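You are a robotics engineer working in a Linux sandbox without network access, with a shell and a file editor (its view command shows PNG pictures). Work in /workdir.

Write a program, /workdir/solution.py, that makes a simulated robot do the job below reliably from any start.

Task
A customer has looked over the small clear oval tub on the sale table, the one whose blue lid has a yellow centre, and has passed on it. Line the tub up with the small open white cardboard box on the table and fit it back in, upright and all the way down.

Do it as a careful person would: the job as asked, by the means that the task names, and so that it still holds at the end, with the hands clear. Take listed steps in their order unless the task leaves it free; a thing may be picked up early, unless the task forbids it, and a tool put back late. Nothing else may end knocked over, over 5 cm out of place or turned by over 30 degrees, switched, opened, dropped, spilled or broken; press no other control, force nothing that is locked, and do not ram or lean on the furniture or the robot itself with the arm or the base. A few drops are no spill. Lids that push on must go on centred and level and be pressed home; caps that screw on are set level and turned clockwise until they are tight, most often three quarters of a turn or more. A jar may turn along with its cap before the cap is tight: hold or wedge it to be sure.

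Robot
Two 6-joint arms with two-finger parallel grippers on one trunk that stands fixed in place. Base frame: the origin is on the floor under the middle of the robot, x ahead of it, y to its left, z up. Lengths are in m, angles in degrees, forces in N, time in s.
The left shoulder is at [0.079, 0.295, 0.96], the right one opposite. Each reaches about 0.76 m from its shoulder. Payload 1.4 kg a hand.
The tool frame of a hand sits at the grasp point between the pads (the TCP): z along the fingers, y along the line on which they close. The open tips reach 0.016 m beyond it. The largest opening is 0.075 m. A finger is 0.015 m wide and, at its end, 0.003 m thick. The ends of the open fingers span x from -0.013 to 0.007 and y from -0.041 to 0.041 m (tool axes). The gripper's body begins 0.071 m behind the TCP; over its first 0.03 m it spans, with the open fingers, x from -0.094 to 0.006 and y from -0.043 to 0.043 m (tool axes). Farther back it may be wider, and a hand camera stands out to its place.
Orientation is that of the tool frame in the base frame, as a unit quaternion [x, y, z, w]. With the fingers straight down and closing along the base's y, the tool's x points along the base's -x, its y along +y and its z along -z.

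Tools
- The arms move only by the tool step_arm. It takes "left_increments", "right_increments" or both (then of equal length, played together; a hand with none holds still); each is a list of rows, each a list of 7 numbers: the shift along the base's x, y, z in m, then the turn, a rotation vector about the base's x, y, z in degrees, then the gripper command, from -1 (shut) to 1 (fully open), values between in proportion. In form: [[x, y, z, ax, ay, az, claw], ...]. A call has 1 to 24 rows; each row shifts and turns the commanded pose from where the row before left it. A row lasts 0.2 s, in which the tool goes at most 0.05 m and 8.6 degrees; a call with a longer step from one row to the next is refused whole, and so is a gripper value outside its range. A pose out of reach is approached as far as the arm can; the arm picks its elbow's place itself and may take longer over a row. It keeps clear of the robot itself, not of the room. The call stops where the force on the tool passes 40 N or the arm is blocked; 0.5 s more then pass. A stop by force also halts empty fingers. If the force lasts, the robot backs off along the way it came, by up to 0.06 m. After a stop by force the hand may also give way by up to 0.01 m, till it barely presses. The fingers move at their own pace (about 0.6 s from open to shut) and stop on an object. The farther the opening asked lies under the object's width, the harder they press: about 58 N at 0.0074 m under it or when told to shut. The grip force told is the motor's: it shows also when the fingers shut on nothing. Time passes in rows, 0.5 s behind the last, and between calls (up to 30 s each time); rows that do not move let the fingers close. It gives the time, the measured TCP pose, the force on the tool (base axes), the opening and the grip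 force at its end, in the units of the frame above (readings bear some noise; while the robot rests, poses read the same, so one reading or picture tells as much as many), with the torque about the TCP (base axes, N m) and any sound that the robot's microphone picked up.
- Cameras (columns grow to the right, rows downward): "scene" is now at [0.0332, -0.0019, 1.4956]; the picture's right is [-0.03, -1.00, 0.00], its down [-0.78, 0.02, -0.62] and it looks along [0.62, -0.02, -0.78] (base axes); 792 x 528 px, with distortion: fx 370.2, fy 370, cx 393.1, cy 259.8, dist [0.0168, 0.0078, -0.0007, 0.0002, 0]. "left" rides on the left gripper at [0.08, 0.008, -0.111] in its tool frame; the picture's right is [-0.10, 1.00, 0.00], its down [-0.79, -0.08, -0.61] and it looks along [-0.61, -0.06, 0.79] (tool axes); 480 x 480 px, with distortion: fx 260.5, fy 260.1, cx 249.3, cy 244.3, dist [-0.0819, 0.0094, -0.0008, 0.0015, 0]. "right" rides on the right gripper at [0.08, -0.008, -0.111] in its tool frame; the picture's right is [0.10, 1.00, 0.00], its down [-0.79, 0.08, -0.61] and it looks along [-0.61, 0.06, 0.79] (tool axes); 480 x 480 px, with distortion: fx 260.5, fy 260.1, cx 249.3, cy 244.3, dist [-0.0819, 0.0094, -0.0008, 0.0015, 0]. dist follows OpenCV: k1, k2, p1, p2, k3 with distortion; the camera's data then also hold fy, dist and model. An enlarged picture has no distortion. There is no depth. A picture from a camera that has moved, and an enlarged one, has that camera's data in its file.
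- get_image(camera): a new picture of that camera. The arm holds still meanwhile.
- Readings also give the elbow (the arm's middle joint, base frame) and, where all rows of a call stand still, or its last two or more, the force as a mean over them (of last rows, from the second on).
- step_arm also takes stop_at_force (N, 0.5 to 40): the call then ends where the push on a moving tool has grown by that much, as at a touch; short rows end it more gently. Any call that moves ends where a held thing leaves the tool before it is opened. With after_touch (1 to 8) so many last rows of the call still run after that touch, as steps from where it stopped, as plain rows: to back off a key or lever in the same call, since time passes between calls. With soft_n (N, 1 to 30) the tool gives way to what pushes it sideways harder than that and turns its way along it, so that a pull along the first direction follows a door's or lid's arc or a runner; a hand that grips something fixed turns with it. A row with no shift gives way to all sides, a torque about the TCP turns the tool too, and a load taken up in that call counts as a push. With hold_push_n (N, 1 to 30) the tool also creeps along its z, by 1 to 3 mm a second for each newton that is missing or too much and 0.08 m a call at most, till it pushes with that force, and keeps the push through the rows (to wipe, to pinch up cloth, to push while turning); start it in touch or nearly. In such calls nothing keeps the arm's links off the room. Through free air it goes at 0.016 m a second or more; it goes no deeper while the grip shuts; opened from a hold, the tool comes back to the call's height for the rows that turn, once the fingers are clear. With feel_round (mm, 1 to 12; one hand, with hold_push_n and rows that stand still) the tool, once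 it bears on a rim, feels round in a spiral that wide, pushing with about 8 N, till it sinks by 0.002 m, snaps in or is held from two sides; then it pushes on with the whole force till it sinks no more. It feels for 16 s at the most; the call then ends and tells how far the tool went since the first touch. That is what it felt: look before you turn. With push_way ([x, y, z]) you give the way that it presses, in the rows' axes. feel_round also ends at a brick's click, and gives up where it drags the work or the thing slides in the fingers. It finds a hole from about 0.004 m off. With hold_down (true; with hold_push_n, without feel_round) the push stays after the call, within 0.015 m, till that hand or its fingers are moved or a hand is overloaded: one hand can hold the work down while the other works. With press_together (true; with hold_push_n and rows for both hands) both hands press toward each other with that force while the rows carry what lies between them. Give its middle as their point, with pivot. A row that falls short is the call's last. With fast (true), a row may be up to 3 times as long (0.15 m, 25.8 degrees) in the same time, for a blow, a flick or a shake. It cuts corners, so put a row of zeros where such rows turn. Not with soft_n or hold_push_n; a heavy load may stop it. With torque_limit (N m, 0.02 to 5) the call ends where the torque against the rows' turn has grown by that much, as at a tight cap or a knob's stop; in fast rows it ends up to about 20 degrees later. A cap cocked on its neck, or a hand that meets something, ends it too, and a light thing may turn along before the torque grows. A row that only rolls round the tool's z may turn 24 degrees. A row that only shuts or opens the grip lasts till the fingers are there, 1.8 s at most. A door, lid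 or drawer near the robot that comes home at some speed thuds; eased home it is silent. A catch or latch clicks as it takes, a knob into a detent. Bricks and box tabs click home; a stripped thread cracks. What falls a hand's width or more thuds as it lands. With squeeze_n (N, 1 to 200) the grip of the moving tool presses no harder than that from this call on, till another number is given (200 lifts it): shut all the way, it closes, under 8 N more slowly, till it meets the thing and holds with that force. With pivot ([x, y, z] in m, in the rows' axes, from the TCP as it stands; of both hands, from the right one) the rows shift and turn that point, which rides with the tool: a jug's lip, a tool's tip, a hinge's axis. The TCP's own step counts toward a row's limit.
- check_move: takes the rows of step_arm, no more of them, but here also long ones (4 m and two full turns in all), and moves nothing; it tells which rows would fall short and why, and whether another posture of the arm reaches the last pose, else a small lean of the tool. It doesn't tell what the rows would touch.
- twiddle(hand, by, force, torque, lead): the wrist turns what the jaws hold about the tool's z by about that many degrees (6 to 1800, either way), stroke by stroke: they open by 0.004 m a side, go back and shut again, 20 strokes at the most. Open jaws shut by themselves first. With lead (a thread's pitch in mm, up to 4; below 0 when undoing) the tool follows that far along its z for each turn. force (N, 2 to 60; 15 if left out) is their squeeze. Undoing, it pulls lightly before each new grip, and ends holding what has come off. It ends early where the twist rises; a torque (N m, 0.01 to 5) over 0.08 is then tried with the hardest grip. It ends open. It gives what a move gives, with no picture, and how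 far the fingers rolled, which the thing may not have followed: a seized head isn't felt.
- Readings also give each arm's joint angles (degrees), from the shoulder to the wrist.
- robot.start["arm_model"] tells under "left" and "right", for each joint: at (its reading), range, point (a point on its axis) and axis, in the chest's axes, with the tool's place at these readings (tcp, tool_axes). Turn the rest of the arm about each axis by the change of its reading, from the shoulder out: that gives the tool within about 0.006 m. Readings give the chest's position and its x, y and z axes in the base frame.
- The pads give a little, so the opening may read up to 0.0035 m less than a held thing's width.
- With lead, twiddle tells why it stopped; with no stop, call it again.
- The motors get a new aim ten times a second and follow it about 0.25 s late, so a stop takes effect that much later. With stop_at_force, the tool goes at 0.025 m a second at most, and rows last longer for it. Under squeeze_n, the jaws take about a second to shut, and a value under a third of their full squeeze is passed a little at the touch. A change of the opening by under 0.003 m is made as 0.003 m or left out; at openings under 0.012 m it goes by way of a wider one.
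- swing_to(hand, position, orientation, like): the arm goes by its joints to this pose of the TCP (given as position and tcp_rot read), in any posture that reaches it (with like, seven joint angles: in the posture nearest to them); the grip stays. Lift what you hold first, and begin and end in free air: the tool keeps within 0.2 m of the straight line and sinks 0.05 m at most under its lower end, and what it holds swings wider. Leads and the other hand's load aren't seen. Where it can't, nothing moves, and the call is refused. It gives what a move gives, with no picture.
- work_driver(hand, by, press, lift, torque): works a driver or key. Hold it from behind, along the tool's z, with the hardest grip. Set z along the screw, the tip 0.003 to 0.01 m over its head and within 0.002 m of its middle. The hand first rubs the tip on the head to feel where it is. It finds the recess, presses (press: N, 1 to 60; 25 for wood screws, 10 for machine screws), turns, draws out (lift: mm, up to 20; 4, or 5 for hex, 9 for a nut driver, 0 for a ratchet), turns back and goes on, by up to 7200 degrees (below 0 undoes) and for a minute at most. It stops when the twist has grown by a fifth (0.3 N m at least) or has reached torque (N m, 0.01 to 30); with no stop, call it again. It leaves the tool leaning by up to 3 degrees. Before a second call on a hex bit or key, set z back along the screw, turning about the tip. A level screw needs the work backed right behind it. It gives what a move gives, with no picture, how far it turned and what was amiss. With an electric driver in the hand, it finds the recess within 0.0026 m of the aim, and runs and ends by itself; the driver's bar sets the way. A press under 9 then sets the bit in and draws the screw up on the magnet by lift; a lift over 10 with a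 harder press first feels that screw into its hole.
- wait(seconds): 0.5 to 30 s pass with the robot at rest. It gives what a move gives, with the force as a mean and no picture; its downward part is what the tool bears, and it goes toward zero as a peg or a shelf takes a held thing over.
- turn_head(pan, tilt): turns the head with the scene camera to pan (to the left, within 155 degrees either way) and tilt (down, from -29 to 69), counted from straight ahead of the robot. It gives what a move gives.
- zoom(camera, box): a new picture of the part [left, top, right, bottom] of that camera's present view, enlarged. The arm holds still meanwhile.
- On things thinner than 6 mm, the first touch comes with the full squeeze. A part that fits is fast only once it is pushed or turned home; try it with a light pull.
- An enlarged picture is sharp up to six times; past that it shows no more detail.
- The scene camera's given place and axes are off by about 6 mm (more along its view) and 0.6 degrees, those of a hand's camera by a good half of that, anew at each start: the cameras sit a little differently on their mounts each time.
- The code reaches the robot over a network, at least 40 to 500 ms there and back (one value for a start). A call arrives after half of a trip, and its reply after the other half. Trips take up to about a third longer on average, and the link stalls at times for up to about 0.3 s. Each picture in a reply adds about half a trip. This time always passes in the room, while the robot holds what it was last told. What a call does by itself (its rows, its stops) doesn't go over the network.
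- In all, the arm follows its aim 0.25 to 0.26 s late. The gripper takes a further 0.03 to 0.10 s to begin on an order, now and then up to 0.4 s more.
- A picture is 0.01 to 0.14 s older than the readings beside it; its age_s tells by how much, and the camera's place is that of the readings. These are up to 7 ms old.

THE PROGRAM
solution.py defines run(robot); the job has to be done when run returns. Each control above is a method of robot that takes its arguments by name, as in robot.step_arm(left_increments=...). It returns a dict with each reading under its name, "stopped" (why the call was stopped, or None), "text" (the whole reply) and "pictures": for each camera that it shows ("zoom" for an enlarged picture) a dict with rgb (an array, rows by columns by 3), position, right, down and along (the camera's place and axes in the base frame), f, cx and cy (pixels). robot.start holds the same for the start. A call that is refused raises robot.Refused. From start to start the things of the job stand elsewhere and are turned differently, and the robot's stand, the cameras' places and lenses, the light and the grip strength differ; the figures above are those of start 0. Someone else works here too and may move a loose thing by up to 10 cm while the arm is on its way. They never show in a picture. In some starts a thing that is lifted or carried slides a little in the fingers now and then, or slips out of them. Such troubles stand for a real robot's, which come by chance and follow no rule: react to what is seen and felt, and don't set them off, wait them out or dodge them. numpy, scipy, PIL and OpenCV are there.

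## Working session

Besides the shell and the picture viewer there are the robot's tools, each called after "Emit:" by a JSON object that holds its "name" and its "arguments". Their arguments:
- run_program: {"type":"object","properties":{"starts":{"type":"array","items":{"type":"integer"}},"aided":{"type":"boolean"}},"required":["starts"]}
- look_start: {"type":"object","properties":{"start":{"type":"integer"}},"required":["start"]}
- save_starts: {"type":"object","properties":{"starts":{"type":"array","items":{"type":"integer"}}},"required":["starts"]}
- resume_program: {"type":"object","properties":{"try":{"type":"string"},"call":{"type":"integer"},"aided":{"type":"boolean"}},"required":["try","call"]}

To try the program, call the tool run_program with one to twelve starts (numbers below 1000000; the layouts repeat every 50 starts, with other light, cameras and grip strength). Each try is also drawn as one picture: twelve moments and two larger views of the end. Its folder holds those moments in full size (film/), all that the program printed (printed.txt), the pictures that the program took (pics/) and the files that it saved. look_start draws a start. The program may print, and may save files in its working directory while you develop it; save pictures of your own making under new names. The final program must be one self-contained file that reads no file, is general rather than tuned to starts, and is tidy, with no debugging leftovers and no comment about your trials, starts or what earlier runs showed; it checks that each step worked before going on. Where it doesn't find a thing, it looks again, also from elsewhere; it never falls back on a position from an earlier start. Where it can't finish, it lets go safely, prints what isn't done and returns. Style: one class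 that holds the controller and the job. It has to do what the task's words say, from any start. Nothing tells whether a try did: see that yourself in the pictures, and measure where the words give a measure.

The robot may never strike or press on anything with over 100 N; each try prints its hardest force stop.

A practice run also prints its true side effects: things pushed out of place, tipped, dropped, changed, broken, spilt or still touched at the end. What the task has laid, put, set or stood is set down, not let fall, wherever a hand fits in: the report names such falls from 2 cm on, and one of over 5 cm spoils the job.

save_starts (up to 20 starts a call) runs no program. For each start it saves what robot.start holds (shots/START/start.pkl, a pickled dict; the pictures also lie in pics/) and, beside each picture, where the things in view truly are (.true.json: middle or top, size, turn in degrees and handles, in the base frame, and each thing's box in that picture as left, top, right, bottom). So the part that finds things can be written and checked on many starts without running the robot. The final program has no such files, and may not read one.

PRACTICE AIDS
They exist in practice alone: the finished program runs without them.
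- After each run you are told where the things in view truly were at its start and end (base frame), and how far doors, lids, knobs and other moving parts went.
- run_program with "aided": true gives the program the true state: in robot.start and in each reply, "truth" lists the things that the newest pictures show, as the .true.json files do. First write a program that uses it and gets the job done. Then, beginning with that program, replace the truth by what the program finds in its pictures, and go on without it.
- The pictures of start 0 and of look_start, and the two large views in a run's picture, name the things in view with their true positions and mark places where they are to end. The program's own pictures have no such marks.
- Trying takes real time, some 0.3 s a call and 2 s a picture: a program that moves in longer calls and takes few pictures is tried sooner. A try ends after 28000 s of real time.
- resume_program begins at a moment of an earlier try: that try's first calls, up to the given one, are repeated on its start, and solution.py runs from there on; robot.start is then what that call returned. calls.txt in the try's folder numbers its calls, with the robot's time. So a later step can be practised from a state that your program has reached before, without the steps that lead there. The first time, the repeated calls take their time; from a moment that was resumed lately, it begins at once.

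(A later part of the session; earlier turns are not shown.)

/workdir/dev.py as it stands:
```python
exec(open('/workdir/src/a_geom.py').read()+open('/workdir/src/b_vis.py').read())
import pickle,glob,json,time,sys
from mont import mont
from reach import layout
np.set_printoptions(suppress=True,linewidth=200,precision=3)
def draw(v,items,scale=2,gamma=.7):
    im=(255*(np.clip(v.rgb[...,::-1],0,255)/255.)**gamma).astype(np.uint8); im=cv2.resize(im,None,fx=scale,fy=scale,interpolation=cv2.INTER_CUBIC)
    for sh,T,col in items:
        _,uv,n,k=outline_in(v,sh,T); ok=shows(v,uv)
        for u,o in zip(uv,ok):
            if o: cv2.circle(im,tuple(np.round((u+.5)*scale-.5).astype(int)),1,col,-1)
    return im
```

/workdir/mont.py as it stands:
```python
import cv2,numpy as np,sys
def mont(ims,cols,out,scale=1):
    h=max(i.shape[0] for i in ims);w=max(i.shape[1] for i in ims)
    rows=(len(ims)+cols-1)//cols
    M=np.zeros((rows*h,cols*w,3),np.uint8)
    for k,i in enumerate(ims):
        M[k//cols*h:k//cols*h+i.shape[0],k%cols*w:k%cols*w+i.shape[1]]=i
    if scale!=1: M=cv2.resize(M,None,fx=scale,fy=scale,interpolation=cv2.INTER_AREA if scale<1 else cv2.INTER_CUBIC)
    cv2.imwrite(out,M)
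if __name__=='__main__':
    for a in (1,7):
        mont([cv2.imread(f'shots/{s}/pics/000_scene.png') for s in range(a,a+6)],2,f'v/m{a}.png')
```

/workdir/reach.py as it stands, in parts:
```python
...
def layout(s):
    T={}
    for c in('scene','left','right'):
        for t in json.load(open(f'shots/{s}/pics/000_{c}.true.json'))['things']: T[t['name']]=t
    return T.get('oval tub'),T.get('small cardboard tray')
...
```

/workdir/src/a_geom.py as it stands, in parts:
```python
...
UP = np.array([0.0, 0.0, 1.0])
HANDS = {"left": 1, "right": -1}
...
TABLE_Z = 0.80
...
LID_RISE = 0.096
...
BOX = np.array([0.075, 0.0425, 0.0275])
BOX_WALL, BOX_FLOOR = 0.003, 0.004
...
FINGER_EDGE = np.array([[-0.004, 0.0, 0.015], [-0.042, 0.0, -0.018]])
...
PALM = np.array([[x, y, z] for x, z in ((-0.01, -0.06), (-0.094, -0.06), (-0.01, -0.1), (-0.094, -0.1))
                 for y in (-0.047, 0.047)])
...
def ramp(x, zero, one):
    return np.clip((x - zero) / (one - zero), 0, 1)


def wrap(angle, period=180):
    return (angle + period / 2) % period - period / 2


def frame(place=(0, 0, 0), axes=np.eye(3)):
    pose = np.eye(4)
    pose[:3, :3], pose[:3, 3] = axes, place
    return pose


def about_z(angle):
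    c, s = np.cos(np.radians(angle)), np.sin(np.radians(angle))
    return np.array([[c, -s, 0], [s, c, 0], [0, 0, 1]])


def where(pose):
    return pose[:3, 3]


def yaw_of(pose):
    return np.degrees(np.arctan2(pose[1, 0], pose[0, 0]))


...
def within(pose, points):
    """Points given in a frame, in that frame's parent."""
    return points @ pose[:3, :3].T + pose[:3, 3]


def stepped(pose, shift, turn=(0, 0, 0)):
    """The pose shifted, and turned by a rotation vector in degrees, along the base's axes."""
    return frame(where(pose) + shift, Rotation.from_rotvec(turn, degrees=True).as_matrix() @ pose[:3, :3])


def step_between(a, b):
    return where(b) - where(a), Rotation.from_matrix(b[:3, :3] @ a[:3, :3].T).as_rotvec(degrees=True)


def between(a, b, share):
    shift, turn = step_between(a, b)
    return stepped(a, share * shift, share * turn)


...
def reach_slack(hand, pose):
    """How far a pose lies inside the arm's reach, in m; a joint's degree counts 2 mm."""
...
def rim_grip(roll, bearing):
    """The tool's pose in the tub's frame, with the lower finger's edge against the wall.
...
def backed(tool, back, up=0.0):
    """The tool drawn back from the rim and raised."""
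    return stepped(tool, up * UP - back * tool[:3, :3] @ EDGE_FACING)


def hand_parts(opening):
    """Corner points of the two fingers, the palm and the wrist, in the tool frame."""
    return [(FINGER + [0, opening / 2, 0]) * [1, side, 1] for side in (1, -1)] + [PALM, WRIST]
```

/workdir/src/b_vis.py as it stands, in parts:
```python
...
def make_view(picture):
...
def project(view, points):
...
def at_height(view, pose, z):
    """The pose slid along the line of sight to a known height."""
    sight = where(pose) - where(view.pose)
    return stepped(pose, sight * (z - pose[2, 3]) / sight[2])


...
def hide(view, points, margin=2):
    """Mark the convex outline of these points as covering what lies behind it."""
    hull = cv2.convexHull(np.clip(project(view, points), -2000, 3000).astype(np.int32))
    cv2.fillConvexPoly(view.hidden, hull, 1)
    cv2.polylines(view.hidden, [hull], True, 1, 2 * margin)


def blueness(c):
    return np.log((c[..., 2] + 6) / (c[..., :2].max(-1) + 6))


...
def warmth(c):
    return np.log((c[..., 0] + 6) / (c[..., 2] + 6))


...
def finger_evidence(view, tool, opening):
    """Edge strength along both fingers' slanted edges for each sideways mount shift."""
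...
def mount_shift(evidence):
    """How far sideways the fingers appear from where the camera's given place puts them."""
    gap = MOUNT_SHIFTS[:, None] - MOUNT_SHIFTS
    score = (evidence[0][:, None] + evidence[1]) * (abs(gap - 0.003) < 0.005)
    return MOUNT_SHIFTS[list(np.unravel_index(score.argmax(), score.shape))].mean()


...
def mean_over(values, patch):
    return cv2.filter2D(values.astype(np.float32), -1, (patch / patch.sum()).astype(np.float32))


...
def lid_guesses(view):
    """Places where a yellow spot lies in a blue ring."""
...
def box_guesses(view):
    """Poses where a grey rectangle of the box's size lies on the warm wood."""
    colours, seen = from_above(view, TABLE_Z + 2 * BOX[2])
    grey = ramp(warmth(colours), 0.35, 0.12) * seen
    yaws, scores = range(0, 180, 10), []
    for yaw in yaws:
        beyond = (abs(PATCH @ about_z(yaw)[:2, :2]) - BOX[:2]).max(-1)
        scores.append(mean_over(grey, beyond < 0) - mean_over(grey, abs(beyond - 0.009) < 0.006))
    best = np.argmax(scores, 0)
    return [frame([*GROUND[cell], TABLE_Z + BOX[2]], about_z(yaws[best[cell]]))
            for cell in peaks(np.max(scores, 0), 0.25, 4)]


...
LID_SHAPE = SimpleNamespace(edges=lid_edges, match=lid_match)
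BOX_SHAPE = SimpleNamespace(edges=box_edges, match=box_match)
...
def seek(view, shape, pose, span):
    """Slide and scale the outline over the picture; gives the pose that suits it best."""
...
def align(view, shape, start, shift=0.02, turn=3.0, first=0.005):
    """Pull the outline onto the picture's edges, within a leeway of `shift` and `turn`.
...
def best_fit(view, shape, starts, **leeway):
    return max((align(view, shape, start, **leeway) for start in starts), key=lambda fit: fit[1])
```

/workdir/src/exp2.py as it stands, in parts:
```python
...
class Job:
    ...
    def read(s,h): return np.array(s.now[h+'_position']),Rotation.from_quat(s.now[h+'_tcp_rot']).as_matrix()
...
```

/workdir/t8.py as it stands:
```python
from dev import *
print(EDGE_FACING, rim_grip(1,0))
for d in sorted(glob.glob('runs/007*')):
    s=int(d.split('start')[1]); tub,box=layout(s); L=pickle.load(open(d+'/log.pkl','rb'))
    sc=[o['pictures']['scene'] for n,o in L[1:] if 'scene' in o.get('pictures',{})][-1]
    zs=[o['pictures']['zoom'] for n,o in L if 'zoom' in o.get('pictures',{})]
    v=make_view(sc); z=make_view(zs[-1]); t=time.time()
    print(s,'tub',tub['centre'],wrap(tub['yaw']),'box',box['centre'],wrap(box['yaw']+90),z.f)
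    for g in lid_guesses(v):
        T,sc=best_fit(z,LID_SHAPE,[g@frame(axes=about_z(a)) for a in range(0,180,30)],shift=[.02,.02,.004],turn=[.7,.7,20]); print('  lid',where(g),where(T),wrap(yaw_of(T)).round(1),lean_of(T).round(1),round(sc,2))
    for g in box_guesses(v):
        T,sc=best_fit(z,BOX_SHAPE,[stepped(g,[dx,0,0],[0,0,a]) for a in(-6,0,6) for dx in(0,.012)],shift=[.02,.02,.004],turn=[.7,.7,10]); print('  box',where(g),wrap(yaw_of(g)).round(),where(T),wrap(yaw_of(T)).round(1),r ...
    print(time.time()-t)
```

```bash
cd /workdir; python - <<'E'
s=open('src/b_vis.py').read()
s=s.replace("""    return cv2.filter2D(values.astype(np.float32), -1, (patch / patch.sum()).astype(np.float32))""",
"""    return cv2.filter2D(values.astype(np.float32), -1, patch / patch.sum(), borderType=cv2.BORDER_CONSTANT)""")
s=s.replace("""    grey = ramp(warmth(colours), 0.35, 0.12) * seen
""","""    wood = np.percentile(warmth(colours)[seen], 60)
    grey = ramp(wood - warmth(colours), 0.2, 0.45) * ramp(blueness(colours), 0.4, 0.3) * seen
""")
open('src/b_vis.py','w').write(s)
E
python t8.py | grep -v lid
```

```text
[-0.656  0.     0.755] [[-0.656  0.     0.755 -0.058]
 [ 0.755  0.     0.656  0.013]
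 [ 0.     1.     0.     0.   ]
 [ 0.     0.     0.     1.   ]]
0 tub [0.662, 0.168, 0.85] -70.0 box [0.6, -0.012, 0.827] 87.0 970.4
  box [ 0.616 -0.004  0.828] -90.0 [ 0.612 -0.006  0.832] 86.6 0.77
  box [0.848 0.224 0.828] 0.0 [0.856 0.224 0.827] 0.3 0.2
  box [0.84  0.14  0.828] 0.0 [0.819 0.14  0.822] 4.5 0.21
  box [0.8   0.484 0.828] 0.0 [0.8   0.484 0.828] -6.0 0.0
0.7149796485900879
10 tub [0.527, 0.172, 0.85] 50.0 box [0.565, -0.101, 0.827] -13.0 794.0
  box [ 0.568 -0.096  0.828] -10.0 [ 0.573 -0.1    0.824] -12.4 0.76
  box [0.776 0.044 0.828] 0.0 [0.755 0.042 0.824] 4.5 0.23
  box [0.776 0.124 0.828] 0.0 [0.788 0.122 0.828] 0.4 0.23
  box [ 0.496 -0.548  0.828] -10.0 [ 0.496 -0.548  0.828] -16.0 0.0
0.6715364456176758
17 tub [0.493, 0.139, 0.85] -70.0 box [0.593, -0.019, 0.827] -33.0 1030.7
  box [ 0.588 -0.016  0.828] -20.0 [ 0.597 -0.011  0.825] -33.5 0.76
  box [0.776 0.14  0.828] 0.0 [0.758 0.135 0.825] 9.9 0.15
  box [0.776 0.224 0.828] 0.0 [0.794 0.222 0.826] -0.1 0.21
  box [0.736 0.488 0.828] 0.0 [0.736 0.488 0.828] -6.0 0.0
0.720911979675293
23 tub [0.548, 0.213, 0.85] 37.0 box [0.639, 0.025, 0.827] 14.0 978.2
  box [0.612 0.02  0.828] 10.0 [0.648 0.029 0.831] 14.2 0.79
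  box [0.78  0.172 0.828] 0.0 [0.796 0.171 0.828] 0.2 0.21
  box [ 0.5   -0.54   0.828] -10.0 [ 0.5   -0.54   0.828] -16.0 0.0
  box [ 0.896 -0.136  0.828] -60.0 [ 0.905 -0.14   0.828] -65.0 0.19
0.7117025852203369
4 tub [0.669, 0.065, 0.85] -54.0 box [0.594, -0.11, 0.827] 11.0 1019.9
  box [ 0.592 -0.1    0.828] 10.0 [ 0.604 -0.105  0.814] 11.4 0.79
  box [0.764 0.168 0.828] 0.0 [0.778 0.165 0.828] -0.0 0.21
  box [ 0.532 -0.112  0.828] 10.0 [ 0.559 -0.113  0.817] 10.9 0.46
  box [0.372 0.556 0.828] 0.0 [0.372 0.556 0.828] -6.0 0.0
0.7550618648529053
7 tub [0.508, 0.266, 0.85] 71.0 box [0.526, -0.023, 0.827] 5.0 1072.7
  box [ 0.54  -0.032  0.828] 0.0 [ 0.535 -0.034  0.832] 4.2 0.83
  box [0.784 0.12  0.828] 0.0 [0.773 0.116 0.827] 6.3 0.15
  box [0.784 0.2   0.828] 0.0 [0.768 0.2   0.828] -0.6 0.21
  box [ 0.48  -0.036  0.828] 0.0 [ 0.496 -0.037  0.832] 4.7 0.45
0.7635338306427002
```

```bash
cd /workdir; cat > src/c_job.py <<'E'
# ---------------------------------------------------------------- planning

HOVER = 0.075
STAND_OFF = 0.025
GAPE, PINCH = 0.038, 30


def look_pose(tool):
    """Where the hand's camera sees the lid from above, clear of the fingers."""
    return stepped(backed(tool, 0.02, 0.12), -0.03 * tool[:3, 2])


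def seat_in(box, flip):
    """The tub's pose when it stands lined up in the middle of the box."""
    return box @ frame((BOX_FLOOR + LID_RISE - BOX[2]) * UP, about_z(flip))


def box_gap(tool, box):
    """How far the hand's low parts stay from the box, seen from above."""
    low = np.concatenate([np.linspace([-0.01, 0, z], [-0.094, 0, z], 5) for z in (-0.05, -0.075, -0.1)])
    return (abs(within(np.linalg.inv(box) @ tool, low)[:, :2]) - BOX[:2]).max(1).min()


def rate_carry(hand, pick, put):
    """The least reach to spare on the way from one grip pose to the other."""
    ways = [put, backed(put, STAND_OFF)]
    ways += [stepped(between(pick, put, share), HOVER * UP) for share in np.linspace(0, 1, 6)]
    return min(reach_slack(hand, pose) for pose in ways)


def plan_move(tub, box):
    """Choose the hand, the place on the rim and the way round that leave the most room."""
    plans = []
    for hand, roll, bearing in product(HANDS, (1, -1), range(0, 360, 10)):
        grip = rim_grip(roll, bearing)
        pick = tub @ grip
        slack = min(reach_slack(hand, pose) for pose in (pick, backed(pick, STAND_OFF), look_pose(pick)))
        if slack < 0.005:
            continue
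        clear = min(box_gap(backed(pick, back), box) for back in (0, STAND_OFF))
        for flip in (0, 180):
            put = seat_in(box, flip) @ grip
            spare = min(slack, rate_carry(hand, pick, put))
            beyond = max(within(pose, PALM)[:, 0].max() - (pose @ np.linalg.inv(grip))[0, 3] for pose in (pick, put))
            merit = (min(spare, 0.03) + 0.1 * spare + 0.003 * np.cos(np.radians(4 * bearing))
                     - max(0.02 - clear, 0) - 0.2 * max(beyond - 0.02, 0))
            if spare > 0.005:
                plans.append(SimpleNamespace(hand=hand, grip=grip, flip=flip, merit=merit, info=(roll, bearing, spare, clear, beyond)))
    return max(plans, key=lambda plan: plan.merit, default=None)


# ---------------------------------------------------------------- the job

class TubIntoBox:
    def __init__(self, robot):
        self.robot = robot
        self.now = dict(robot.start)
        self.arms = {}
        for hand in HANDS:
            tool, view = self.read(hand), make_view(robot.start["pictures"][hand])
            self.arms[hand] = SimpleNamespace(
                claw=1.0, twist=np.eye(4), mount=np.linalg.inv(tool) @ view.pose,
                evidence=finger_evidence(view, tool, self.opening(hand)))

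    # ------------------------------------------------------------ moving

    def read(self, hand):
        return frame(self.now[hand + "_position"], Rotation.from_quat(self.now[hand + "_tcp_rot"]).as_matrix())

    def tool(self, hand):
        return self.read(hand) @ self.arms[hand].twist

    def opening(self, hand):
        return self.now[hand + "_grip_width"]

    def step(self, hand, shift, turn, pace=0.03, **options):
        count = int(np.ceil(max(np.linalg.norm(shift) / pace, np.linalg.norm(turn) / (250 * pace), 1)))
        row = [*(np.r_[shift, turn] / count).tolist(), self.arms[hand].claw]
        for done in range(0, count, 24):
            self.now.update(self.robot.step_arm(**{hand + "_increments": [row] * min(24, count - done)}, **options))
            if self.now["stopped"]:
                return False
        return True

    def move(self, hand, goal, pace=0.03):
        return self.step(hand, *step_between(self.tool(hand), goal), pace)

    def settle(self, hand, goal, near=0.001):
        """Trim the pose by the readings, asking for more where friction holds the arm."""
        gain = 1
        for _ in range(10):
            before = self.tool(hand)
            shift, turn = step_between(before, goal)
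            if np.linalg.norm(shift) < near and np.linalg.norm(turn) < 700 * near:
                return True
            size = np.linalg.norm(shift)
            if not self.step(hand, shift * max(1, min(gain, 0.005 / size)), turn, 0.005):
                return False
            gain = 2 * gain if (where(self.tool(hand)) - where(before)) @ shift < 0.3 * size**2 else 1
        return False

    def creep(self, hand, goal, stride=0.012):
        start = self.tool(hand)
        count = int(np.ceil(np.linalg.norm(where(goal) - where(start)) / stride))
        return all(self.move(hand, between(start, goal, (i + 1) / count), 0.005) for i in range(count))

    def swing(self, hand, goal):
        read = goal @ np.linalg.inv(self.arms[hand].twist)
        self.now.update(self.robot.swing_to(hand=hand, position=where(read).tolist(),
                                            orientation=Rotation.from_matrix(read[:3, :3]).as_quat().tolist()))

    def set_fingers(self, hand, opening):
        self.arms[hand].claw = opening / 0.0375 - 1
        self.step(hand, np.zeros(3), np.zeros(3), squeeze_n=PINCH)

    def park_pose(self, hand):
        return frame([0.25, 0.45, 1.02] if hand == "left" else [0.27, -0.38, 1.02], np.diag([-1.0, 1, -1]))

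    # ------------------------------------------------------------ looking

    def scene_view(self):
        return make_view(self.robot.get_image(camera="scene")["pictures"]["scene"])

    def close_up(self, scene, point, radius=0.13):
        half = radius * scene.f / np.linalg.norm(point - where(scene.pose)) * scene.size / scene.size[1]
        middle = np.clip(project(scene, point), half, scene.size - half)
        box = np.r_[middle - half, middle + half].round().astype(int).tolist()
        return make_view(self.robot.zoom(camera="scene", box=box)["pictures"]["zoom"])

    def hand_view(self, hand):
        arm, opening = self.arms[hand], self.opening(hand)
        view = make_view(self.robot.get_image(camera=hand)["pictures"][hand])
        read = view.pose @ np.linalg.inv(arm.mount)
        if opening > 0.03:
            arm.evidence += finger_evidence(view, read, opening)
        view.tool = read @ arm.twist
        view.pose = view.tool @ frame([0, -mount_shift(arm.evidence), 0]) @ arm.mount
        for part in hand_parts(opening):
            hide(view, within(view.tool, part), 4)
        return view

    def level_by(self, hand, view, thing):
        """Correct the hand's lean by a thing that stands level; gives that thing's pose."""
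        true = stepped(view.tool, np.zeros(3), np.degrees(np.cross(thing[:3, 2], UP)))
        self.arms[hand].twist = self.arms[hand].twist @ np.linalg.inv(view.tool) @ true
        return true @ np.linalg.inv(view.tool) @ thing

    def find_tub(self, scene):
        for guess in lid_guesses(scene):
            view = self.close_up(scene, where(guess))
            starts = [guess @ frame(axes=about_z(yaw)) for yaw in range(0, 180, 30)]
            pose, score = best_fit(view, LID_SHAPE, starts, turn=[0.7, 0.7, 20])
            if score > 0.7:
                return frame(where(at_height(view, pose, TABLE_Z + LID_RISE)), about_z(yaw_of(pose)))

    def find_box(self, scene):
        for guess in box_guesses(scene):
            view = self.close_up(scene, where(guess))
            starts = [seek(view, BOX_SHAPE, guess @ frame(axes=about_z(yaw)), 0.04) for yaw in (-10, 0, 10)]
            pose, score = best_fit(view, BOX_SHAPE, starts, turn=[0.3, 0.3, 10])
            if score > 0.55:
                return frame(where(at_height(view, pose, TABLE_Z + BOX[2])), about_z(yaw_of(pose)))

    # ------------------------------------------------------------ the steps

    def run(self):
        for hand in HANDS:
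            self.move(hand, self.park_pose(hand))
        self.now.update(self.robot.turn_head(pan=0, tilt=50))
        scene = self.scene_view()
        tub, box = self.find_tub(scene), self.find_box(scene)
        plan = plan_move(tub, box)
        say('plan', plan.hand, plan.flip, np.round(plan.info, 3))
        hand, grip = plan.hand, plan.grip
        self.set_fingers(hand, GAPE)
        self.swing(hand, stepped(look_pose(tub @ grip), 0.05 * UP))
        self.hand_view(hand)
        seen = tub
        for _ in range(2):
            self.move(hand, look_pose(seen @ grip))
            view = self.hand_view(hand)
            fit, score = align(view, LID_SHAPE, seek(view, LID_SHAPE, seen, 0.04), turn=6)
            seen = self.level_by(hand, view, fit)
            say('look', score, (where(seen) - where(tub)) * 1e3, yaw_of(seen) - yaw_of(tub), step_between(np.eye(4), self.arms[hand].twist)[1], mount_shift(self.arms[hand].evidence))
        self.move(hand, backed(seen @ grip, STAND_OFF, 0.04))
        self.creep(hand, backed(seen @ grip, STAND_OFF), 0.02)
        self.settle(hand, backed(seen @ grip, STAND_OFF), 0.002)
        view = self.hand_view(hand)
        fit, score = align(view, LID_SHAPE, seen, shift=0.004, turn=1.5, first=0.003)
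        say('near', score, (where(fit) - where(seen)) * 1e3, step_between(seen, fit)[1], mount_shift(self.arms[hand].evidence))
        near = fit @ np.r_[(np.linalg.inv(seen) @ np.r_[within(seen @ grip, FINGER_EDGE.mean(0)), 1])[:3], 1]
        seen[2, 3] = near[2]
        self.creep(hand, backed(seen @ grip, -0.004), 0.01)
        say('crept', (where(self.tool(hand)) - where(backed(seen @ grip, -0.004))) * 1e3)
        self.settle(hand, backed(seen @ grip, -0.004))
        self.hand_view(hand)
        say('in', (where(self.tool(hand)) - where(backed(seen @ grip, -0.004))) * 1e3)
        self.set_fingers(hand, 0)
        self.hand_view(hand)
        say('shut', self.opening(hand))
        low = self.tool(hand)
        self.creep(hand, stepped(low, HOVER * UP), 0.03)
        self.hand_view(hand)
        self.close_up(scene, where(self.tool(hand) @ np.linalg.inv(grip)) - 0.05 * UP)
        say('up', self.opening(hand))
        box = frame(where(box) + where(seen) - where(tub), about_z(yaw_of(box) + yaw_of(seen) - yaw_of(tub)))
        self.move(hand, stepped(seat_in(box, plan.flip) @ grip, HOVER * UP), 0.02)
        for height in (HOVER, 0.062, 0.062, 0.04, 0.02, 0):
            goal = stepped(seat_in(box, plan.flip) @ grip, height * UP)
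            self.creep(hand, goal)
            self.settle(hand, goal, 0.0015)
            view = self.hand_view(hand)
            self.close_up(scene, where(box) + 0.05 * UP)
            fit, score = align(view, BOX_SHAPE, seek(view, BOX_SHAPE, box, 0.02 if height == HOVER else 0.006), shift=0.01, turn=1)
            say('box', height, score, (where(fit) - where(box)) * 1e3, step_between(box, fit)[1])
            if score > 0.4:
                box = self.level_by(hand, view, fit)
        self.set_fingers(hand, 0.034)
        self.hand_view(hand)
        tool = self.tool(hand)
        self.creep(hand, backed(tool, STAND_OFF))
        self.hand_view(hand)
        self.move(hand, backed(tool, STAND_OFF, 0.06))
        self.hand_view(hand)
        self.move(hand, stepped(look_pose(tool), 0.05 * UP))
        self.swing(hand, self.park_pose(hand))
        self.close_up(self.scene_view(), where(box) + 0.03 * UP)
        say('end')


E
cat > src/z_dev.py <<'E'
import pickle,sys,traceback
LOG=[];TRUTH={}
np.set_printoptions(suppress=True,linewidth=200,precision=1)
def rel():
    t,l,b=(TRUTH.get(k) for k in('oval tub','oval tub lid','small cardboard tray'))
    if not(t and l and b): return ''
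    R=about_z(b['yaw']+90); f=lambda a:((np.array(a['centre'])-b['centre'])@R*1e3).round().astype(int)
    return f"|| tub{f(t)} lid{f(l)} yaw {wrap(t['yaw']-b['yaw']-90):.0f} tilt {t['tilt']} box {b['centre']} {b['yaw']:.0f}"
def say(*a):
    print(f'[{len(LOG)}]',*[round(float(x),4) if isinstance(x,(float,np.floating)) else x for x in a],rel())
class Spy:
    def __init__(s,r): s.r=r; s.start=r.start; s.Refused=r.Refused; s.keep('start',{},r.start)
    def keep(s,n,k,o):
        TRUTH.update({t['name']:t for t in o.get('truth',[])}); LOG.append((n,k,o))
        if o.get('stopped'): say('STOPPED',n,o['stopped'])
        return o
    def __getattr__(s,n): return lambda **k:s.keep(n,k,getattr(s.r,n)(**k))
def run(robot):
    sys.stdout=open('out.txt','w',buffering=1)
    try: TubIntoBox(Spy(robot)).run()
    except Exception: traceback.print_exc(file=sys.stdout)
    finally: pickle.dump(LOG,open('log.pkl','wb'))
E
echo 'cd /workdir; cat src/a_geom.py src/b_vis.py src/c_job.py src/z_dev.py > solution.py; python -c "import solution"' > mk.sh; sh mk.sh
cat > t10.py <<'E'
from dev import *
exec(open('src/c_job.py').read())
for s in range(30):
    t,b=layout(s)
    if b is None: continue
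    t0=time.time(); p=plan_move(frame(np.r_[t['centre'][:2],.896],about_z(t['yaw'])),frame(np.r_[b['centre'][:2],.8275],about_z(b['yaw']+90)))
    print(s,p and (p.hand,p.flip,np.round(p.info,3),round(p.merit,3)),round(time.time()-t0,2))
E
python t10.py
```

```text
0 ('left', 0, array([  1.   , 350.   ,   0.035,   0.122,  -0.007]), np.float64(0.036)) 0.09
1 ('right', 0, array([ -1.   , 350.   ,   0.025,   0.011,  -0.016]), np.float64(0.021)) 0.08
2 ('left', 180, array([ -1.   , 260.   ,   0.025,   0.025,  -0.006]), np.float64(0.03)) 0.07
3 ('right', 0, array([-1.   , 70.   ,  0.027,  0.09 ,  0.005]), np.float64(0.03)) 0.08
4 ('right', 0, array([-1.   , 90.   ,  0.031,  0.095, -0.016]), np.float64(0.036)) 0.1
5 ('left', 180, array([ -1.   , 110.   ,   0.031,   0.316,  -0.016]), np.float64(0.034)) 0.08
6 ('right', 180, array([ -1.   , 270.   ,   0.026,   0.036,  -0.034]), np.float64(0.032)) 0.09
7 ('right', 180, array([  1.   , 120.   ,   0.023,   0.101,  -0.017]), np.float64(0.024)) 0.06
8 ('right', 0, array([ -1.   , 170.   ,   0.03 ,   0.069,  -0.031]), np.float64(0.035)) 0.1
9 ('left', 0, array([ -1.   , 100.   ,   0.033,   0.051,  -0.055]), np.float64(0.036)) 0.1
10 ('right', 0, array([  1.   , 310.   ,   0.023,   0.069,  -0.04 ]), np.float64(0.023)) 0.08
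11 ('left', 0, array([ -1.   , 180.   ,   0.036,   0.069,   0.012]), np.float64(0.037)) 0.11
12 ('right', 180, array([  1.   , 340.   ,   0.032,   0.121,  -0.072]), np.float64(0.034)) 0.11
13 ('right', 0, array([-1.   , 90.   ,  0.034,  0.103,  0.005]), np.float64(0.036)) 0.08
14 ('left', 0, array([ -1.   , 110.   ,   0.04 ,   0.175,  -0.012]), np.float64(0.035)) 0.09
15 ('left', 0, array([  1.   , 190.   ,   0.022,   0.226,   0.009]), np.float64(0.027)) 0.08
16 ('left', 0, array([ 1.   , 20.   ,  0.033,  0.318,  0.026]), np.float64(0.033)) 0.08
17 ('right', 0, array([ 1.   , 60.   ,  0.028,  0.093,  0.004]), np.float64(0.029)) 0.07
19 ('left', 180, array([ 1.   , 80.   ,  0.029,  0.366,  0.015]), np.float64(0.034)) 0.09
20 ('right', 180, array([  1.   , 200.   ,   0.034,   0.131,  -0.005]), np.float64(0.034)) 0.07
21 ('right', 180, array([  1.   , 240.   ,   0.02 ,   0.095,   0.018]), np.float64(0.02)) 0.07
22 ('left', 0, array([  1.   , 190.   ,   0.046,   0.117,  -0.025]), np.float64(0.037)) 0.08
23 ('right', 0, array([ -1.   , 190.   ,   0.038,   0.119,  -0.077]), np.float64(0.036)) 0.07
24 ('right', 0, array([ 1.   , 30.   ,  0.031,  0.164, -0.064]), np.float64(0.032)) 0.07
25 ('right', 180, array([ -1.   , 180.   ,   0.034,   0.272,  -0.018]), np.float64(0.036)) 0.07
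26 ('left', 180, array([  1.   , 260.   ,   0.034,   0.03 ,  -0.046]), np.float64(0.036)) 0.1
27 ('left', 180, array([  1.   , 260.   ,   0.044,   0.111,   0.01 ]), np.float64(0.037)) 0.1
28 ('right', 180, array([-1.   , 70.   ,  0.022,  0.082,  0.004]), np.float64(0.025)) 0.07
29 ('right', 180, array([ 1.   , 70.   ,  0.047,  0.07 ,  0.03 ]), np.float64(0.033)) 0.07
```

Emit:
{"name": "run_program", "arguments": {"starts": [0,1,21,19], "aided": true}}

```text
start 0: the program ran to its end; ended at 77 s after 79 calls; force stops 0; side effects: none; picture: runs/010_start0/film.png
truly, at the start (base frame, m): oval tub middle [0.662, 0.168, 0.85], turned -70.0 degrees; oval tub lid middle [0.662, 0.168, 0.896], turned -70.0 degrees; small cardboard tray middle [0.6, -0.012, 0.827], turned 177.0 degrees
truly, at the end (base frame, m): oval tub middle [0.599, -0.006, 0.854], turned -90.0 degrees
truly, parts that move: kitchen scale tare button slides from 0 (shut) to 2 (open) mm: -0 at the start, -0 to -0 on the way, -0 at the end; pepper-labeled shaker flap turns from 0 (shut) to 120 (open) degrees: -0 at the start, -0 to -0 on the way, -0 at the end; salt-labeled shaker flap turns from 0 (shut) to 120 (open) degrees: -0 at the start, -0 to -0 on the way, -0 at the end; scale power switch slides from 0 (shut) to 8 (open) mm: 0 at the start, 0 to 0 on the way, 0 at the end; dial turns from 0 (shut) to 355 (open) degrees: 0 at the start, 0 to 0 on the way, 0 at the end

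start 1: the program ran to its end; ended at 78 s after 76 calls; force stops 0; side effects: none; picture: runs/010_start1/film.png
truly, at the start (base frame, m): oval tub middle [0.608, 0.202, 0.85], turned 83.0 degrees; oval tub lid middle [0.608, 0.202, 0.896], turned 83.0 degrees; small cardboard tray middle [0.559, 0.005, 0.827], turned 22.0 degrees
truly, at the end (base frame, m): oval tub middle [0.553, 0.008, 0.854], turned 112.0 degrees; white box top [0.559, 0.005, 0.804], turned 22.0 degrees
truly, parts that move: pepper-labeled shaker flap turns from 0 (shut) to 120 (open) degrees: -0 at the start, -0 to -0 on the way, -0 at the end; salt-labeled shaker flap turns from 0 (shut) to 120 (open) degrees: -0 at the start, -0 to -0 on the way, -0 at the end; kitchen scale tare button slides from 0 (shut) to 2 (open) mm: -0 at the start, -0 to -0 on the way, -0 at the end; scale power switch slides from 0 (shut) to 8 (open) mm: 0 at the start, 0 to 0 on the way, 0 at the end

start 21: the program ran to its end; ended at 77 s after 67 calls; force stops 0; side effects: none; picture: runs/010_start21/film.png
truly, at the start (base frame, m): oval tub middle [0.5, 0.092, 0.85], turned 156.0 degrees; white box top [0.652, -0.161, 0.804], turned 178.0 degrees; oval tub lid middle [0.5, 0.092, 0.896], turned 156.0 degrees; small cardboard tray middle [0.652, -0.161, 0.827], turned 178.0 degrees
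truly, at the end (base frame, m): oval tub middle [0.651, -0.157, 0.854], turned 88.0 degrees
truly, parts that move: pepper-labeled shaker flap turns from 0 (shut) to 120 (open) degrees: -0 at the start, -0 to -0 on the way, -0 at the end; kitchen scale tare button slides from 0 (shut) to 2 (open) mm: -0 at the start, -0 to -0 on the way, -0 at the end; scale power switch slides from 0 (shut) to 8 (open) mm: 0 at the start, 0 to 0 on the way, 0 at the end; salt-labeled shaker flap turns from 0 (shut) to 120 (open) degrees: -0 at the start, -0 to -0 on the way, -0 at the end; dial turns from 0 (shut) to 355 (open) degrees: 0 at the start, 0 to 0 on the way, 0 at the end

start 19: the program ran to its end; ended at 103 s after 82 calls; force stops 0; side effects: none; picture: runs/010_start19/film.png
truly, at the start (base frame, m): oval tub middle [0.61, 0.145, 0.85], turned 180.0 degrees; small cardboard tray middle [0.56, -0.238, 0.827], turned -102.0 degrees; oval tub lid middle [0.61, 0.145, 0.896], turned 180.0 degrees
truly, at the end (base frame, m): oval tub middle [0.556, -0.241, 0.854], turned 170.0 degrees; white box top [0.56, -0.238, 0.804], turned -101.0 degrees; oval tub lid middle [0.556, -0.241, 0.9], turned 170.0 degrees; small cardboard tray middle [0.56, -0.238, 0.827], turned -101.0 degrees
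truly, parts that move: pepper-labeled shaker flap turns from 0 (shut) to 120 (open) degrees: -0 at the start, -0 to -0 on the way, -0 at the end; kitchen scale tare button slides from 0 (shut) to 2 (open) mm: -0 at the start, -0 to -0 on the way, -0 at the end; spray bottle trigger turns from 0 (shut) to 20 (open) degrees: -0 at the start, -0 to -0 on the way, -0 at the end; scale power switch slides from 0 (shut) to 8 (open) mm: 0 at the start, 0 to 0 on the way, 0 at the end; salt-labeled shaker flap turns from 0 (shut) to 120 (open) degrees: -0 at the start, -0 to -0 on the way, -0 at the end
```

```bash
cd /workdir; cp solution.py old/sol_010.py; for d in runs/010*; do echo $d; cat $d/out.txt; done
```

```text
runs/010_start0
[7] plan left 180 [  1.  350.    0.    0.1  -0. ] || tub[-183   52   23] lid[-183   52   69] yaw 23 tilt 0 box [0.6, -0.012, 0.827] 177
[12] look 0.9051 [-20.9  -6.9   5.3] 0.7053 [ 0.5 -0.  -0.7] 0.0038 || tub[-183   52   23] lid[-183   52   69] yaw 23 tilt 0 box [0.6, -0.012, 0.827] 177
[14] look 0.8895 [-21.5  -7.9   6.6] 0.7796 [ 0.7 -0.  -1. ] 0.004 || tub[-183   52   23] lid[-183   52   69] yaw 23 tilt 0 box [0.6, -0.012, 0.827] 177
[19] near 0.7474 [-0.5 -0.2 -1.6] [0.4 0.9 0.6] 0.0039 || tub[-183   52   23] lid[-183   52   69] yaw 23 tilt 0 box [0.6, -0.012, 0.827] 177
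[22] crept [-0.3 -0.4 -0.3] || tub[-183   52   23] lid[-183   52   69] yaw 23 tilt 0 box [0.6, -0.012, 0.827] 177
[23] in [-0.3 -0.4 -0.3] || tub[-182   53   23] lid[-182   53   69] yaw 23 tilt 0 box [0.6, -0.012, 0.827] 177
[25] shut 0.0153 || tub[-182   53   23] lid[-182   53   69] yaw 22 tilt 0 box [0.6, -0.012, 0.827] 177
[30] up 0.0153 || tub[-182   53   95] lid[-182   54  141] yaw 22 tilt 0 box [0.6, -0.012, 0.827] 177
[35] box 0.075 0.6279 [ 0.8 -0.2  2.4] [-0.6  0.1 -0.2] || tub[ -2  -3 100] lid[ -2  -2 146] yaw -1 tilt 1 box [0.6, -0.012, 0.827] 177
[40] box 0.062 0.6045 [ 1.5  2.2 -0.7] [-0.3  0.1  0.2] || tub[-1 -2 90] lid[ -1  -2 136] yaw -1 tilt 0 box [0.6, -0.012, 0.827] 177
[44] box 0.062 0.5987 [ 0.  -0.9 -0.5] [-0.1  0.2  0. ] || tub[-4 -1 90] lid[ -5  -1 136] yaw -1 tilt 1 box [0.6, -0.012, 0.827] 177
[48] box 0.04 0.519 [-0.8 -2.  -0.1] [ 0.   0.1 -0.1] || tub[-5 -1 67] lid[ -5  -1 113] yaw -1 tilt 1 box [0.6, -0.012, 0.827] 177
[53] box 0.02 0.5017 [ -1.  -11.1  -5.2] [ 0.  -0.5 -0. ] || tub[-3  1 47] lid[-4  1 93] yaw -1 tilt 1 box [0.6, -0.012, 0.827] 177
[68] box 0 0.5491 [-0.4  6.   0.7] [-0.1 -0.5 -0.1] || tub[ 8  1 28] lid[ 8  0 74] yaw -1 tilt 1 box [0.6, -0.012, 0.827] 177
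[80] end || tub[ 4  6 27] lid[ 4  6 73] yaw 4 tilt 0 box [0.593, -0.002, 0.827] 176
runs/010_start1
[7] plan right 0 [ -1. 350.   0.   0.  -0.] || tub[ 164 -119   23] lid[ 164 -119   69] yaw -29 tilt 0 box [0.559, 0.005, 0.827] 22
[12] look 0.9754 [ 2.9  1.6 -2.5] -0.5888 [ 1.2 -0.  -2. ] -0.0024 || tub[ 164 -119   23] lid[ 164 -119   69] yaw -29 tilt 0 box [0.559, 0.005, 0.827] 22
[14] look 0.9969 [ 1.8  2.2 -1.4] -1.1262 [ 1.4 -0.  -2. ] -0.0024 || tub[ 164 -119   23] lid[ 164 -119   69] yaw -29 tilt 0 box [0.559, 0.005, 0.827] 22
[18] near 0.7943 [-0.9  1.5 -0.7] [-0.4 -0.4 -0.3] -0.0024 || tub[ 164 -119   23] lid[ 164 -119   69] yaw -29 tilt 0 box [0.559, 0.005, 0.827] 22
[21] crept [ 0.2 -0.5 -0.2] || tub[ 165 -120   23] lid[ 165 -120   69] yaw -28 tilt 0 box [0.559, 0.005, 0.827] 22
[22] in [ 0.2 -0.5 -0.2] || tub[ 165 -120   23] lid[ 165 -120   69] yaw -28 tilt 0 box [0.559, 0.005, 0.827] 22
[24] shut 0.0154 || tub[ 166 -121   23] lid[ 166 -121   69] yaw -28 tilt 0 box [0.559, 0.005, 0.827] 22
[29] up 0.0154 || tub[ 168 -121   97] lid[ 168 -121  143] yaw -28 tilt 0 box [0.559, 0.005, 0.827] 22
[40] box 0.075 0.7131 [ 0.6  1.7 -0.9] [ 0.8 -0.6  0.3] || tub[ -1   7 105] lid[ -1   6 151] yaw 1 tilt 1 box [0.559, 0.005, 0.827] 22
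[45] box 0.062 0.6882 [-0.2  0.8 -1.2] [ 0.4 -0.2  0.1] || tub[ 0  6 90] lid[  0   6 136] yaw 1 tilt 1 box [0.559, 0.005, 0.827] 22
[48] box 0.062 0.6936 [-0.2  0.9 -0.4] [ 0.3 -0.1  0. ] || tub[ 1  7 89] lid[  0   8 135] yaw 1 tilt 1 box [0.559, 0.005, 0.827] 22
[54] box 0.04 0.6172 [-0.7  1.7 -0.4] [ 0.2 -0.1 -0.1] || tub[ 2  8 66] lid[  1   8 112] yaw 2 tilt 1 box [0.559, 0.005, 0.827] 22
[59] box 0.02 0.6387 [-0.8  2.9 -0.3] [0.  0.3 0.1] || tub[ 0  6 46] lid[ 0  8 92] yaw 1 tilt 2 box [0.559, 0.005, 0.827] 22
[65] box 0 0.7557 [-0.5  0.2  0.2] [-0.2  0.3  0.6] || tub[ 3  5 28] lid[ 3  6 74] yaw 1 tilt 2 box [0.559, 0.005, 0.827] 22
[77] end || tub[ 5  4 27] lid[ 5  4 73] yaw 0 tilt 0 box [0.559, 0.005, 0.827] 22
runs/010_start19
[7] plan left 0 [ 1.  80.   0.   0.4  0. ] || tub[-31 385  23] lid[-31 385  69] yaw 12 tilt 0 box [0.56, -0.238, 0.827] -102
[12] look 0.9603 [ 4.2 -4.3  7.9] -2.239 [-0.3 -0.  -3. ] -0.0008 || tub[-31 385  23] lid[-31 385  69] yaw 12 tilt 0 box [0.56, -0.238, 0.827] -102
[14] look 0.9634 [ 4.9 -6.2  7. ] -3.4082 [-0.4  0.  -2.7] -0.0009 || tub[-31 385  23] lid[-31 385  69] yaw 12 tilt 0 box [0.56, -0.238, 0.827] -102
[19] near 0.8046 [-3.7  0.3  0.5] [-0.7 -1.3  0.1] -0.0009 || tub[-31 385  23] lid[-31 385  69] yaw 12 tilt 0 box [0.56, -0.238, 0.827] -102
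[22] crept [-0.5  0.5 -3.7] || tub[-32 381  23] lid[-32 381  69] yaw 10 tilt 0 box [0.56, -0.238, 0.827] -102
[25] in [-0.5 -0.2  0.8] || tub[-32 381  23] lid[-32 381  69] yaw 10 tilt 0 box [0.56, -0.238, 0.827] -102
[27] shut 0.0154 || tub[-32 380  23] lid[-32 380  69] yaw 10 tilt 0 box [0.56, -0.238, 0.827] -102
[32] up 0.0154 || tub[-34 379  96] lid[-32 379 142] yaw 10 tilt 2 box [0.56, -0.238, 0.827] -102
[40] box 0.075 0.5426 [-9.4 -8.1  7.5] [-2.4 -0.4  3.1] || tub[ 4  4 91] lid[  6   2 137] yaw -2 tilt 2 box [0.56, -0.238, 0.827] -102
[44] box 0.062 0.5258 [-0.   0.4  2.7] [-0.3 -0.2  0.5] || tub[-3 -3 83] lid[ -3  -3 129] yaw 2 tilt 1 box [0.56, -0.238, 0.827] -102
[47] box 0.062 0.5278 [0.1 0.4 0.3] [-0.1 -0.1  0.1] || tub[-4 -3 88] lid[ -3  -3 134] yaw 2 tilt 0 box [0.56, -0.238, 0.827] -102
[53] box 0.04 0.567 [ 0.8  0.5 -1.7] [-0.1 -0.1  0.1] || tub[-5 -3 67] lid[ -5  -3 113] yaw 2 tilt 0 box [0.56, -0.238, 0.827] -102
[59] box 0.02 0.5628 [ 0.2 -1.3 -0.5] [ 0.1 -0.3  0. ] || tub[-5 -3 45] lid[-5 -3 91] yaw 2 tilt 1 box [0.56, -0.238, 0.827] -102
[71] box 0 0.5015 [-0.8 -1.3 -1.3] [ 0.3 -0.  -0.2] || tub[-3 -4 27] lid[-4 -3 73] yaw 2 tilt 1 box [0.56, -0.238, 0.827] -102
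[83] end || tub[-3 -4 27] lid[-3 -4 73] yaw 1 tilt 0 box [0.56, -0.238, 0.827] -101
runs/010_start21
[7] plan right 180 [ 1.  60.   0.   0.1  0. ] || tub[-248 -161   23] lid[-248 -161   69] yaw 68 tilt 0 box [0.652, -0.161, 0.827] 178
[12] look 0.9968 [12.8 -8.9 -8.9] -0.8969 [-1.9  0.  -1.1] 0.001 || tub[-248 -161   23] lid[-248 -161   69] yaw 68 tilt 0 box [0.652, -0.161, 0.827] 178
[14] look 0.9993 [14.1 -9.5 -9.3] -1.7916 [-1.9  0.  -1. ] 0.001 || tub[-248 -161   23] lid[-248 -161   69] yaw 68 tilt 0 box [0.652, -0.161, 0.827] 178
[18] near 0.8058 [-1.8  2.9 -0.4] [-0.4  0.2 -0.4] 0.001 || tub[-248 -161   23] lid[-248 -161   69] yaw 68 tilt 0 box [0.652, -0.161, 0.827] 178
[21] crept [-1.2 -0.  -2.1] || tub[-248 -161   23] lid[-248 -161   69] yaw 68 tilt 0 box [0.652, -0.161, 0.827] 178
[23] in [-0.2  0.4 -0.9] || tub[-248 -161   23] lid[-248 -161   69] yaw 68 tilt 0 box [0.652, -0.161, 0.827] 178
[25] shut 0.0153 || tub[-248 -160   23] lid[-248 -161   69] yaw 67 tilt 0 box [0.652, -0.161, 0.827] 178
[30] up 0.0153 || tub[-249 -160   98] lid[-249 -160  144] yaw 67 tilt 0 box [0.652, -0.161, 0.827] 178
[35] box 0.075 0.5041 [ -3.4 -11.3  -7.4] [-1.8 -0.3  1.9] || tub[ -2   3 106] lid[  0   3 152] yaw -1 tilt 3 box [0.652, -0.161, 0.827] 178
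[39] box 0.062 0.5718 [-2.6  6.9  2.7] [-1.   0.9 -0.6] || tub[ 5 -1 84] lid[  6  -2 130] yaw 1 tilt 2 box [0.652, -0.161, 0.827] 178
[44] box 0.062 0.5878 [-0.5  2.5  0.5] [-0.2 -0.1 -0. ] || tub[-2 -2 87] lid[ -2  -2 133] yaw 0 tilt 0 box [0.652, -0.161, 0.827] 178
[48] box 0.04 0.4995 [ 0.6 -0.1 -0.2] [-0.1  0.2 -0.1] || tub[-5 -2 66] lid[ -5  -2 112] yaw 0 tilt 1 box [0.652, -0.161, 0.827] 178
[52] box 0.02 0.5557 [ 0.3 -0.6  0. ] [ 0.1  0.3 -0.2] || tub[-5 -1 47] lid[-6 -1 93] yaw 0 tilt 1 box [0.652, -0.161, 0.827] 178
[56] box 0 0.5039 [-0.8  0.5 -0.1] [ 0.4  0.1 -0.2] || tub[-5 -1 27] lid[-5 -1 73] yaw 0 tilt 0 box [0.652, -0.161, 0.827] 178
[68] end || tub[-4 -1 27] lid[-4 -1 73] yaw 0 tilt 0 box [0.652, -0.161, 0.827] 178
```

View /workdir/runs/010_start0/film.png

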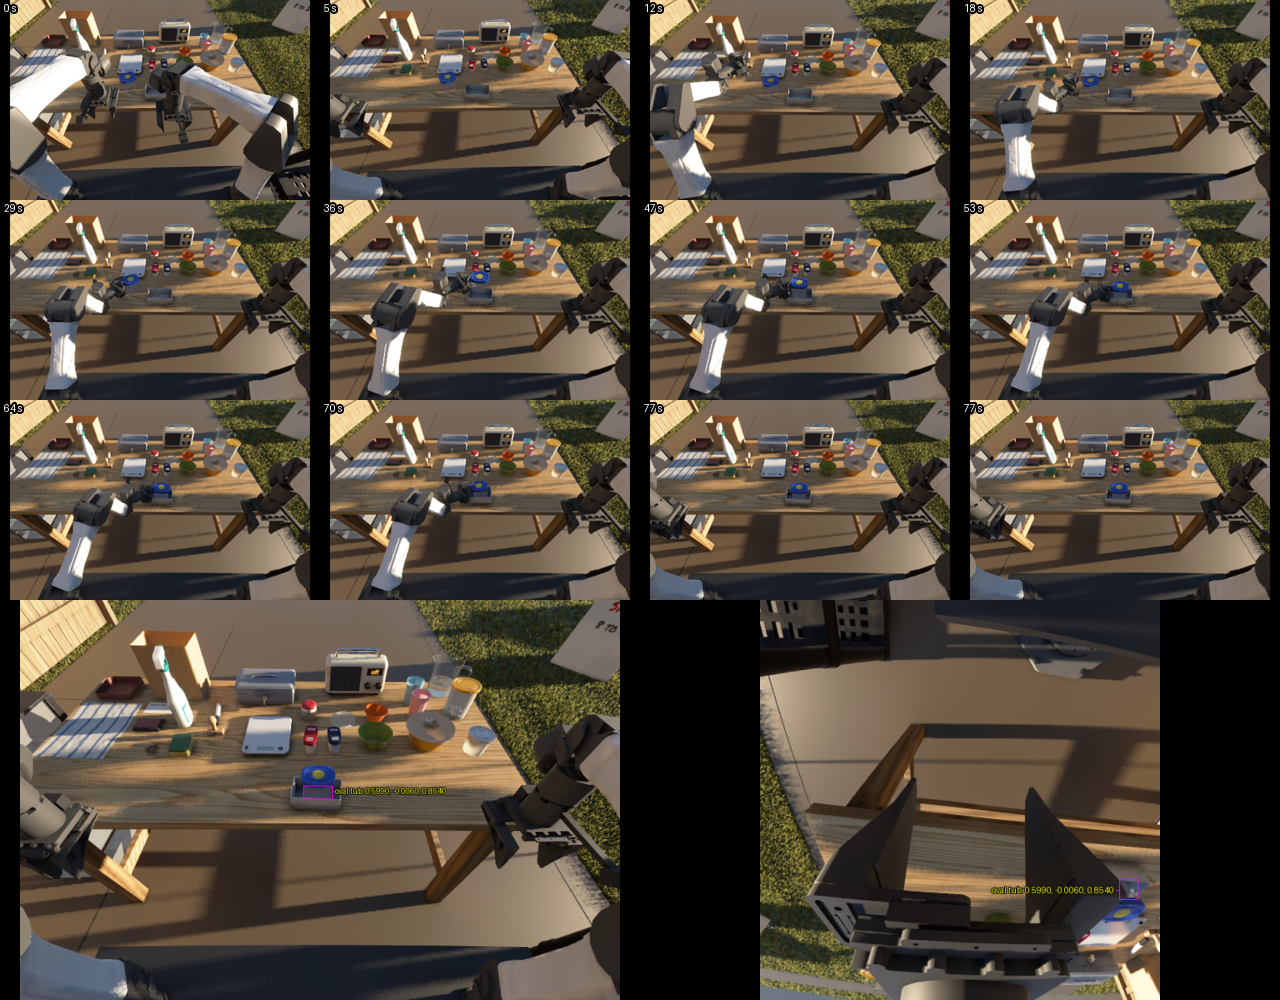

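```bash
cd /workdir; cat > t11.py <<'E'
from dev import *
ims=[]
for d in sorted(glob.glob('runs/010*')):
    L=pickle.load(open(d+'/log.pkl','rb'))
    H=[(k['camera'],o['pictures'][k['camera']]) for n,k,o in L if n=='get_image' and k['camera']!='scene']
    for i in(6,7,9,11):
        c=H[i][1]; im=(255*(c['rgb'][...,::-1]/255.)**.7).astype(np.uint8)
        im=cv2.rotate(im,cv2.ROTATE_90_COUNTERCLOCKWISE if c['right'][2]>0 else cv2.ROTATE_90_CLOCKWISE)
        ims.append(im[180:,50:430])
mont(ims,4,'v/a.png',1.3)
E
python t11.py
```

```text
(no output)
```

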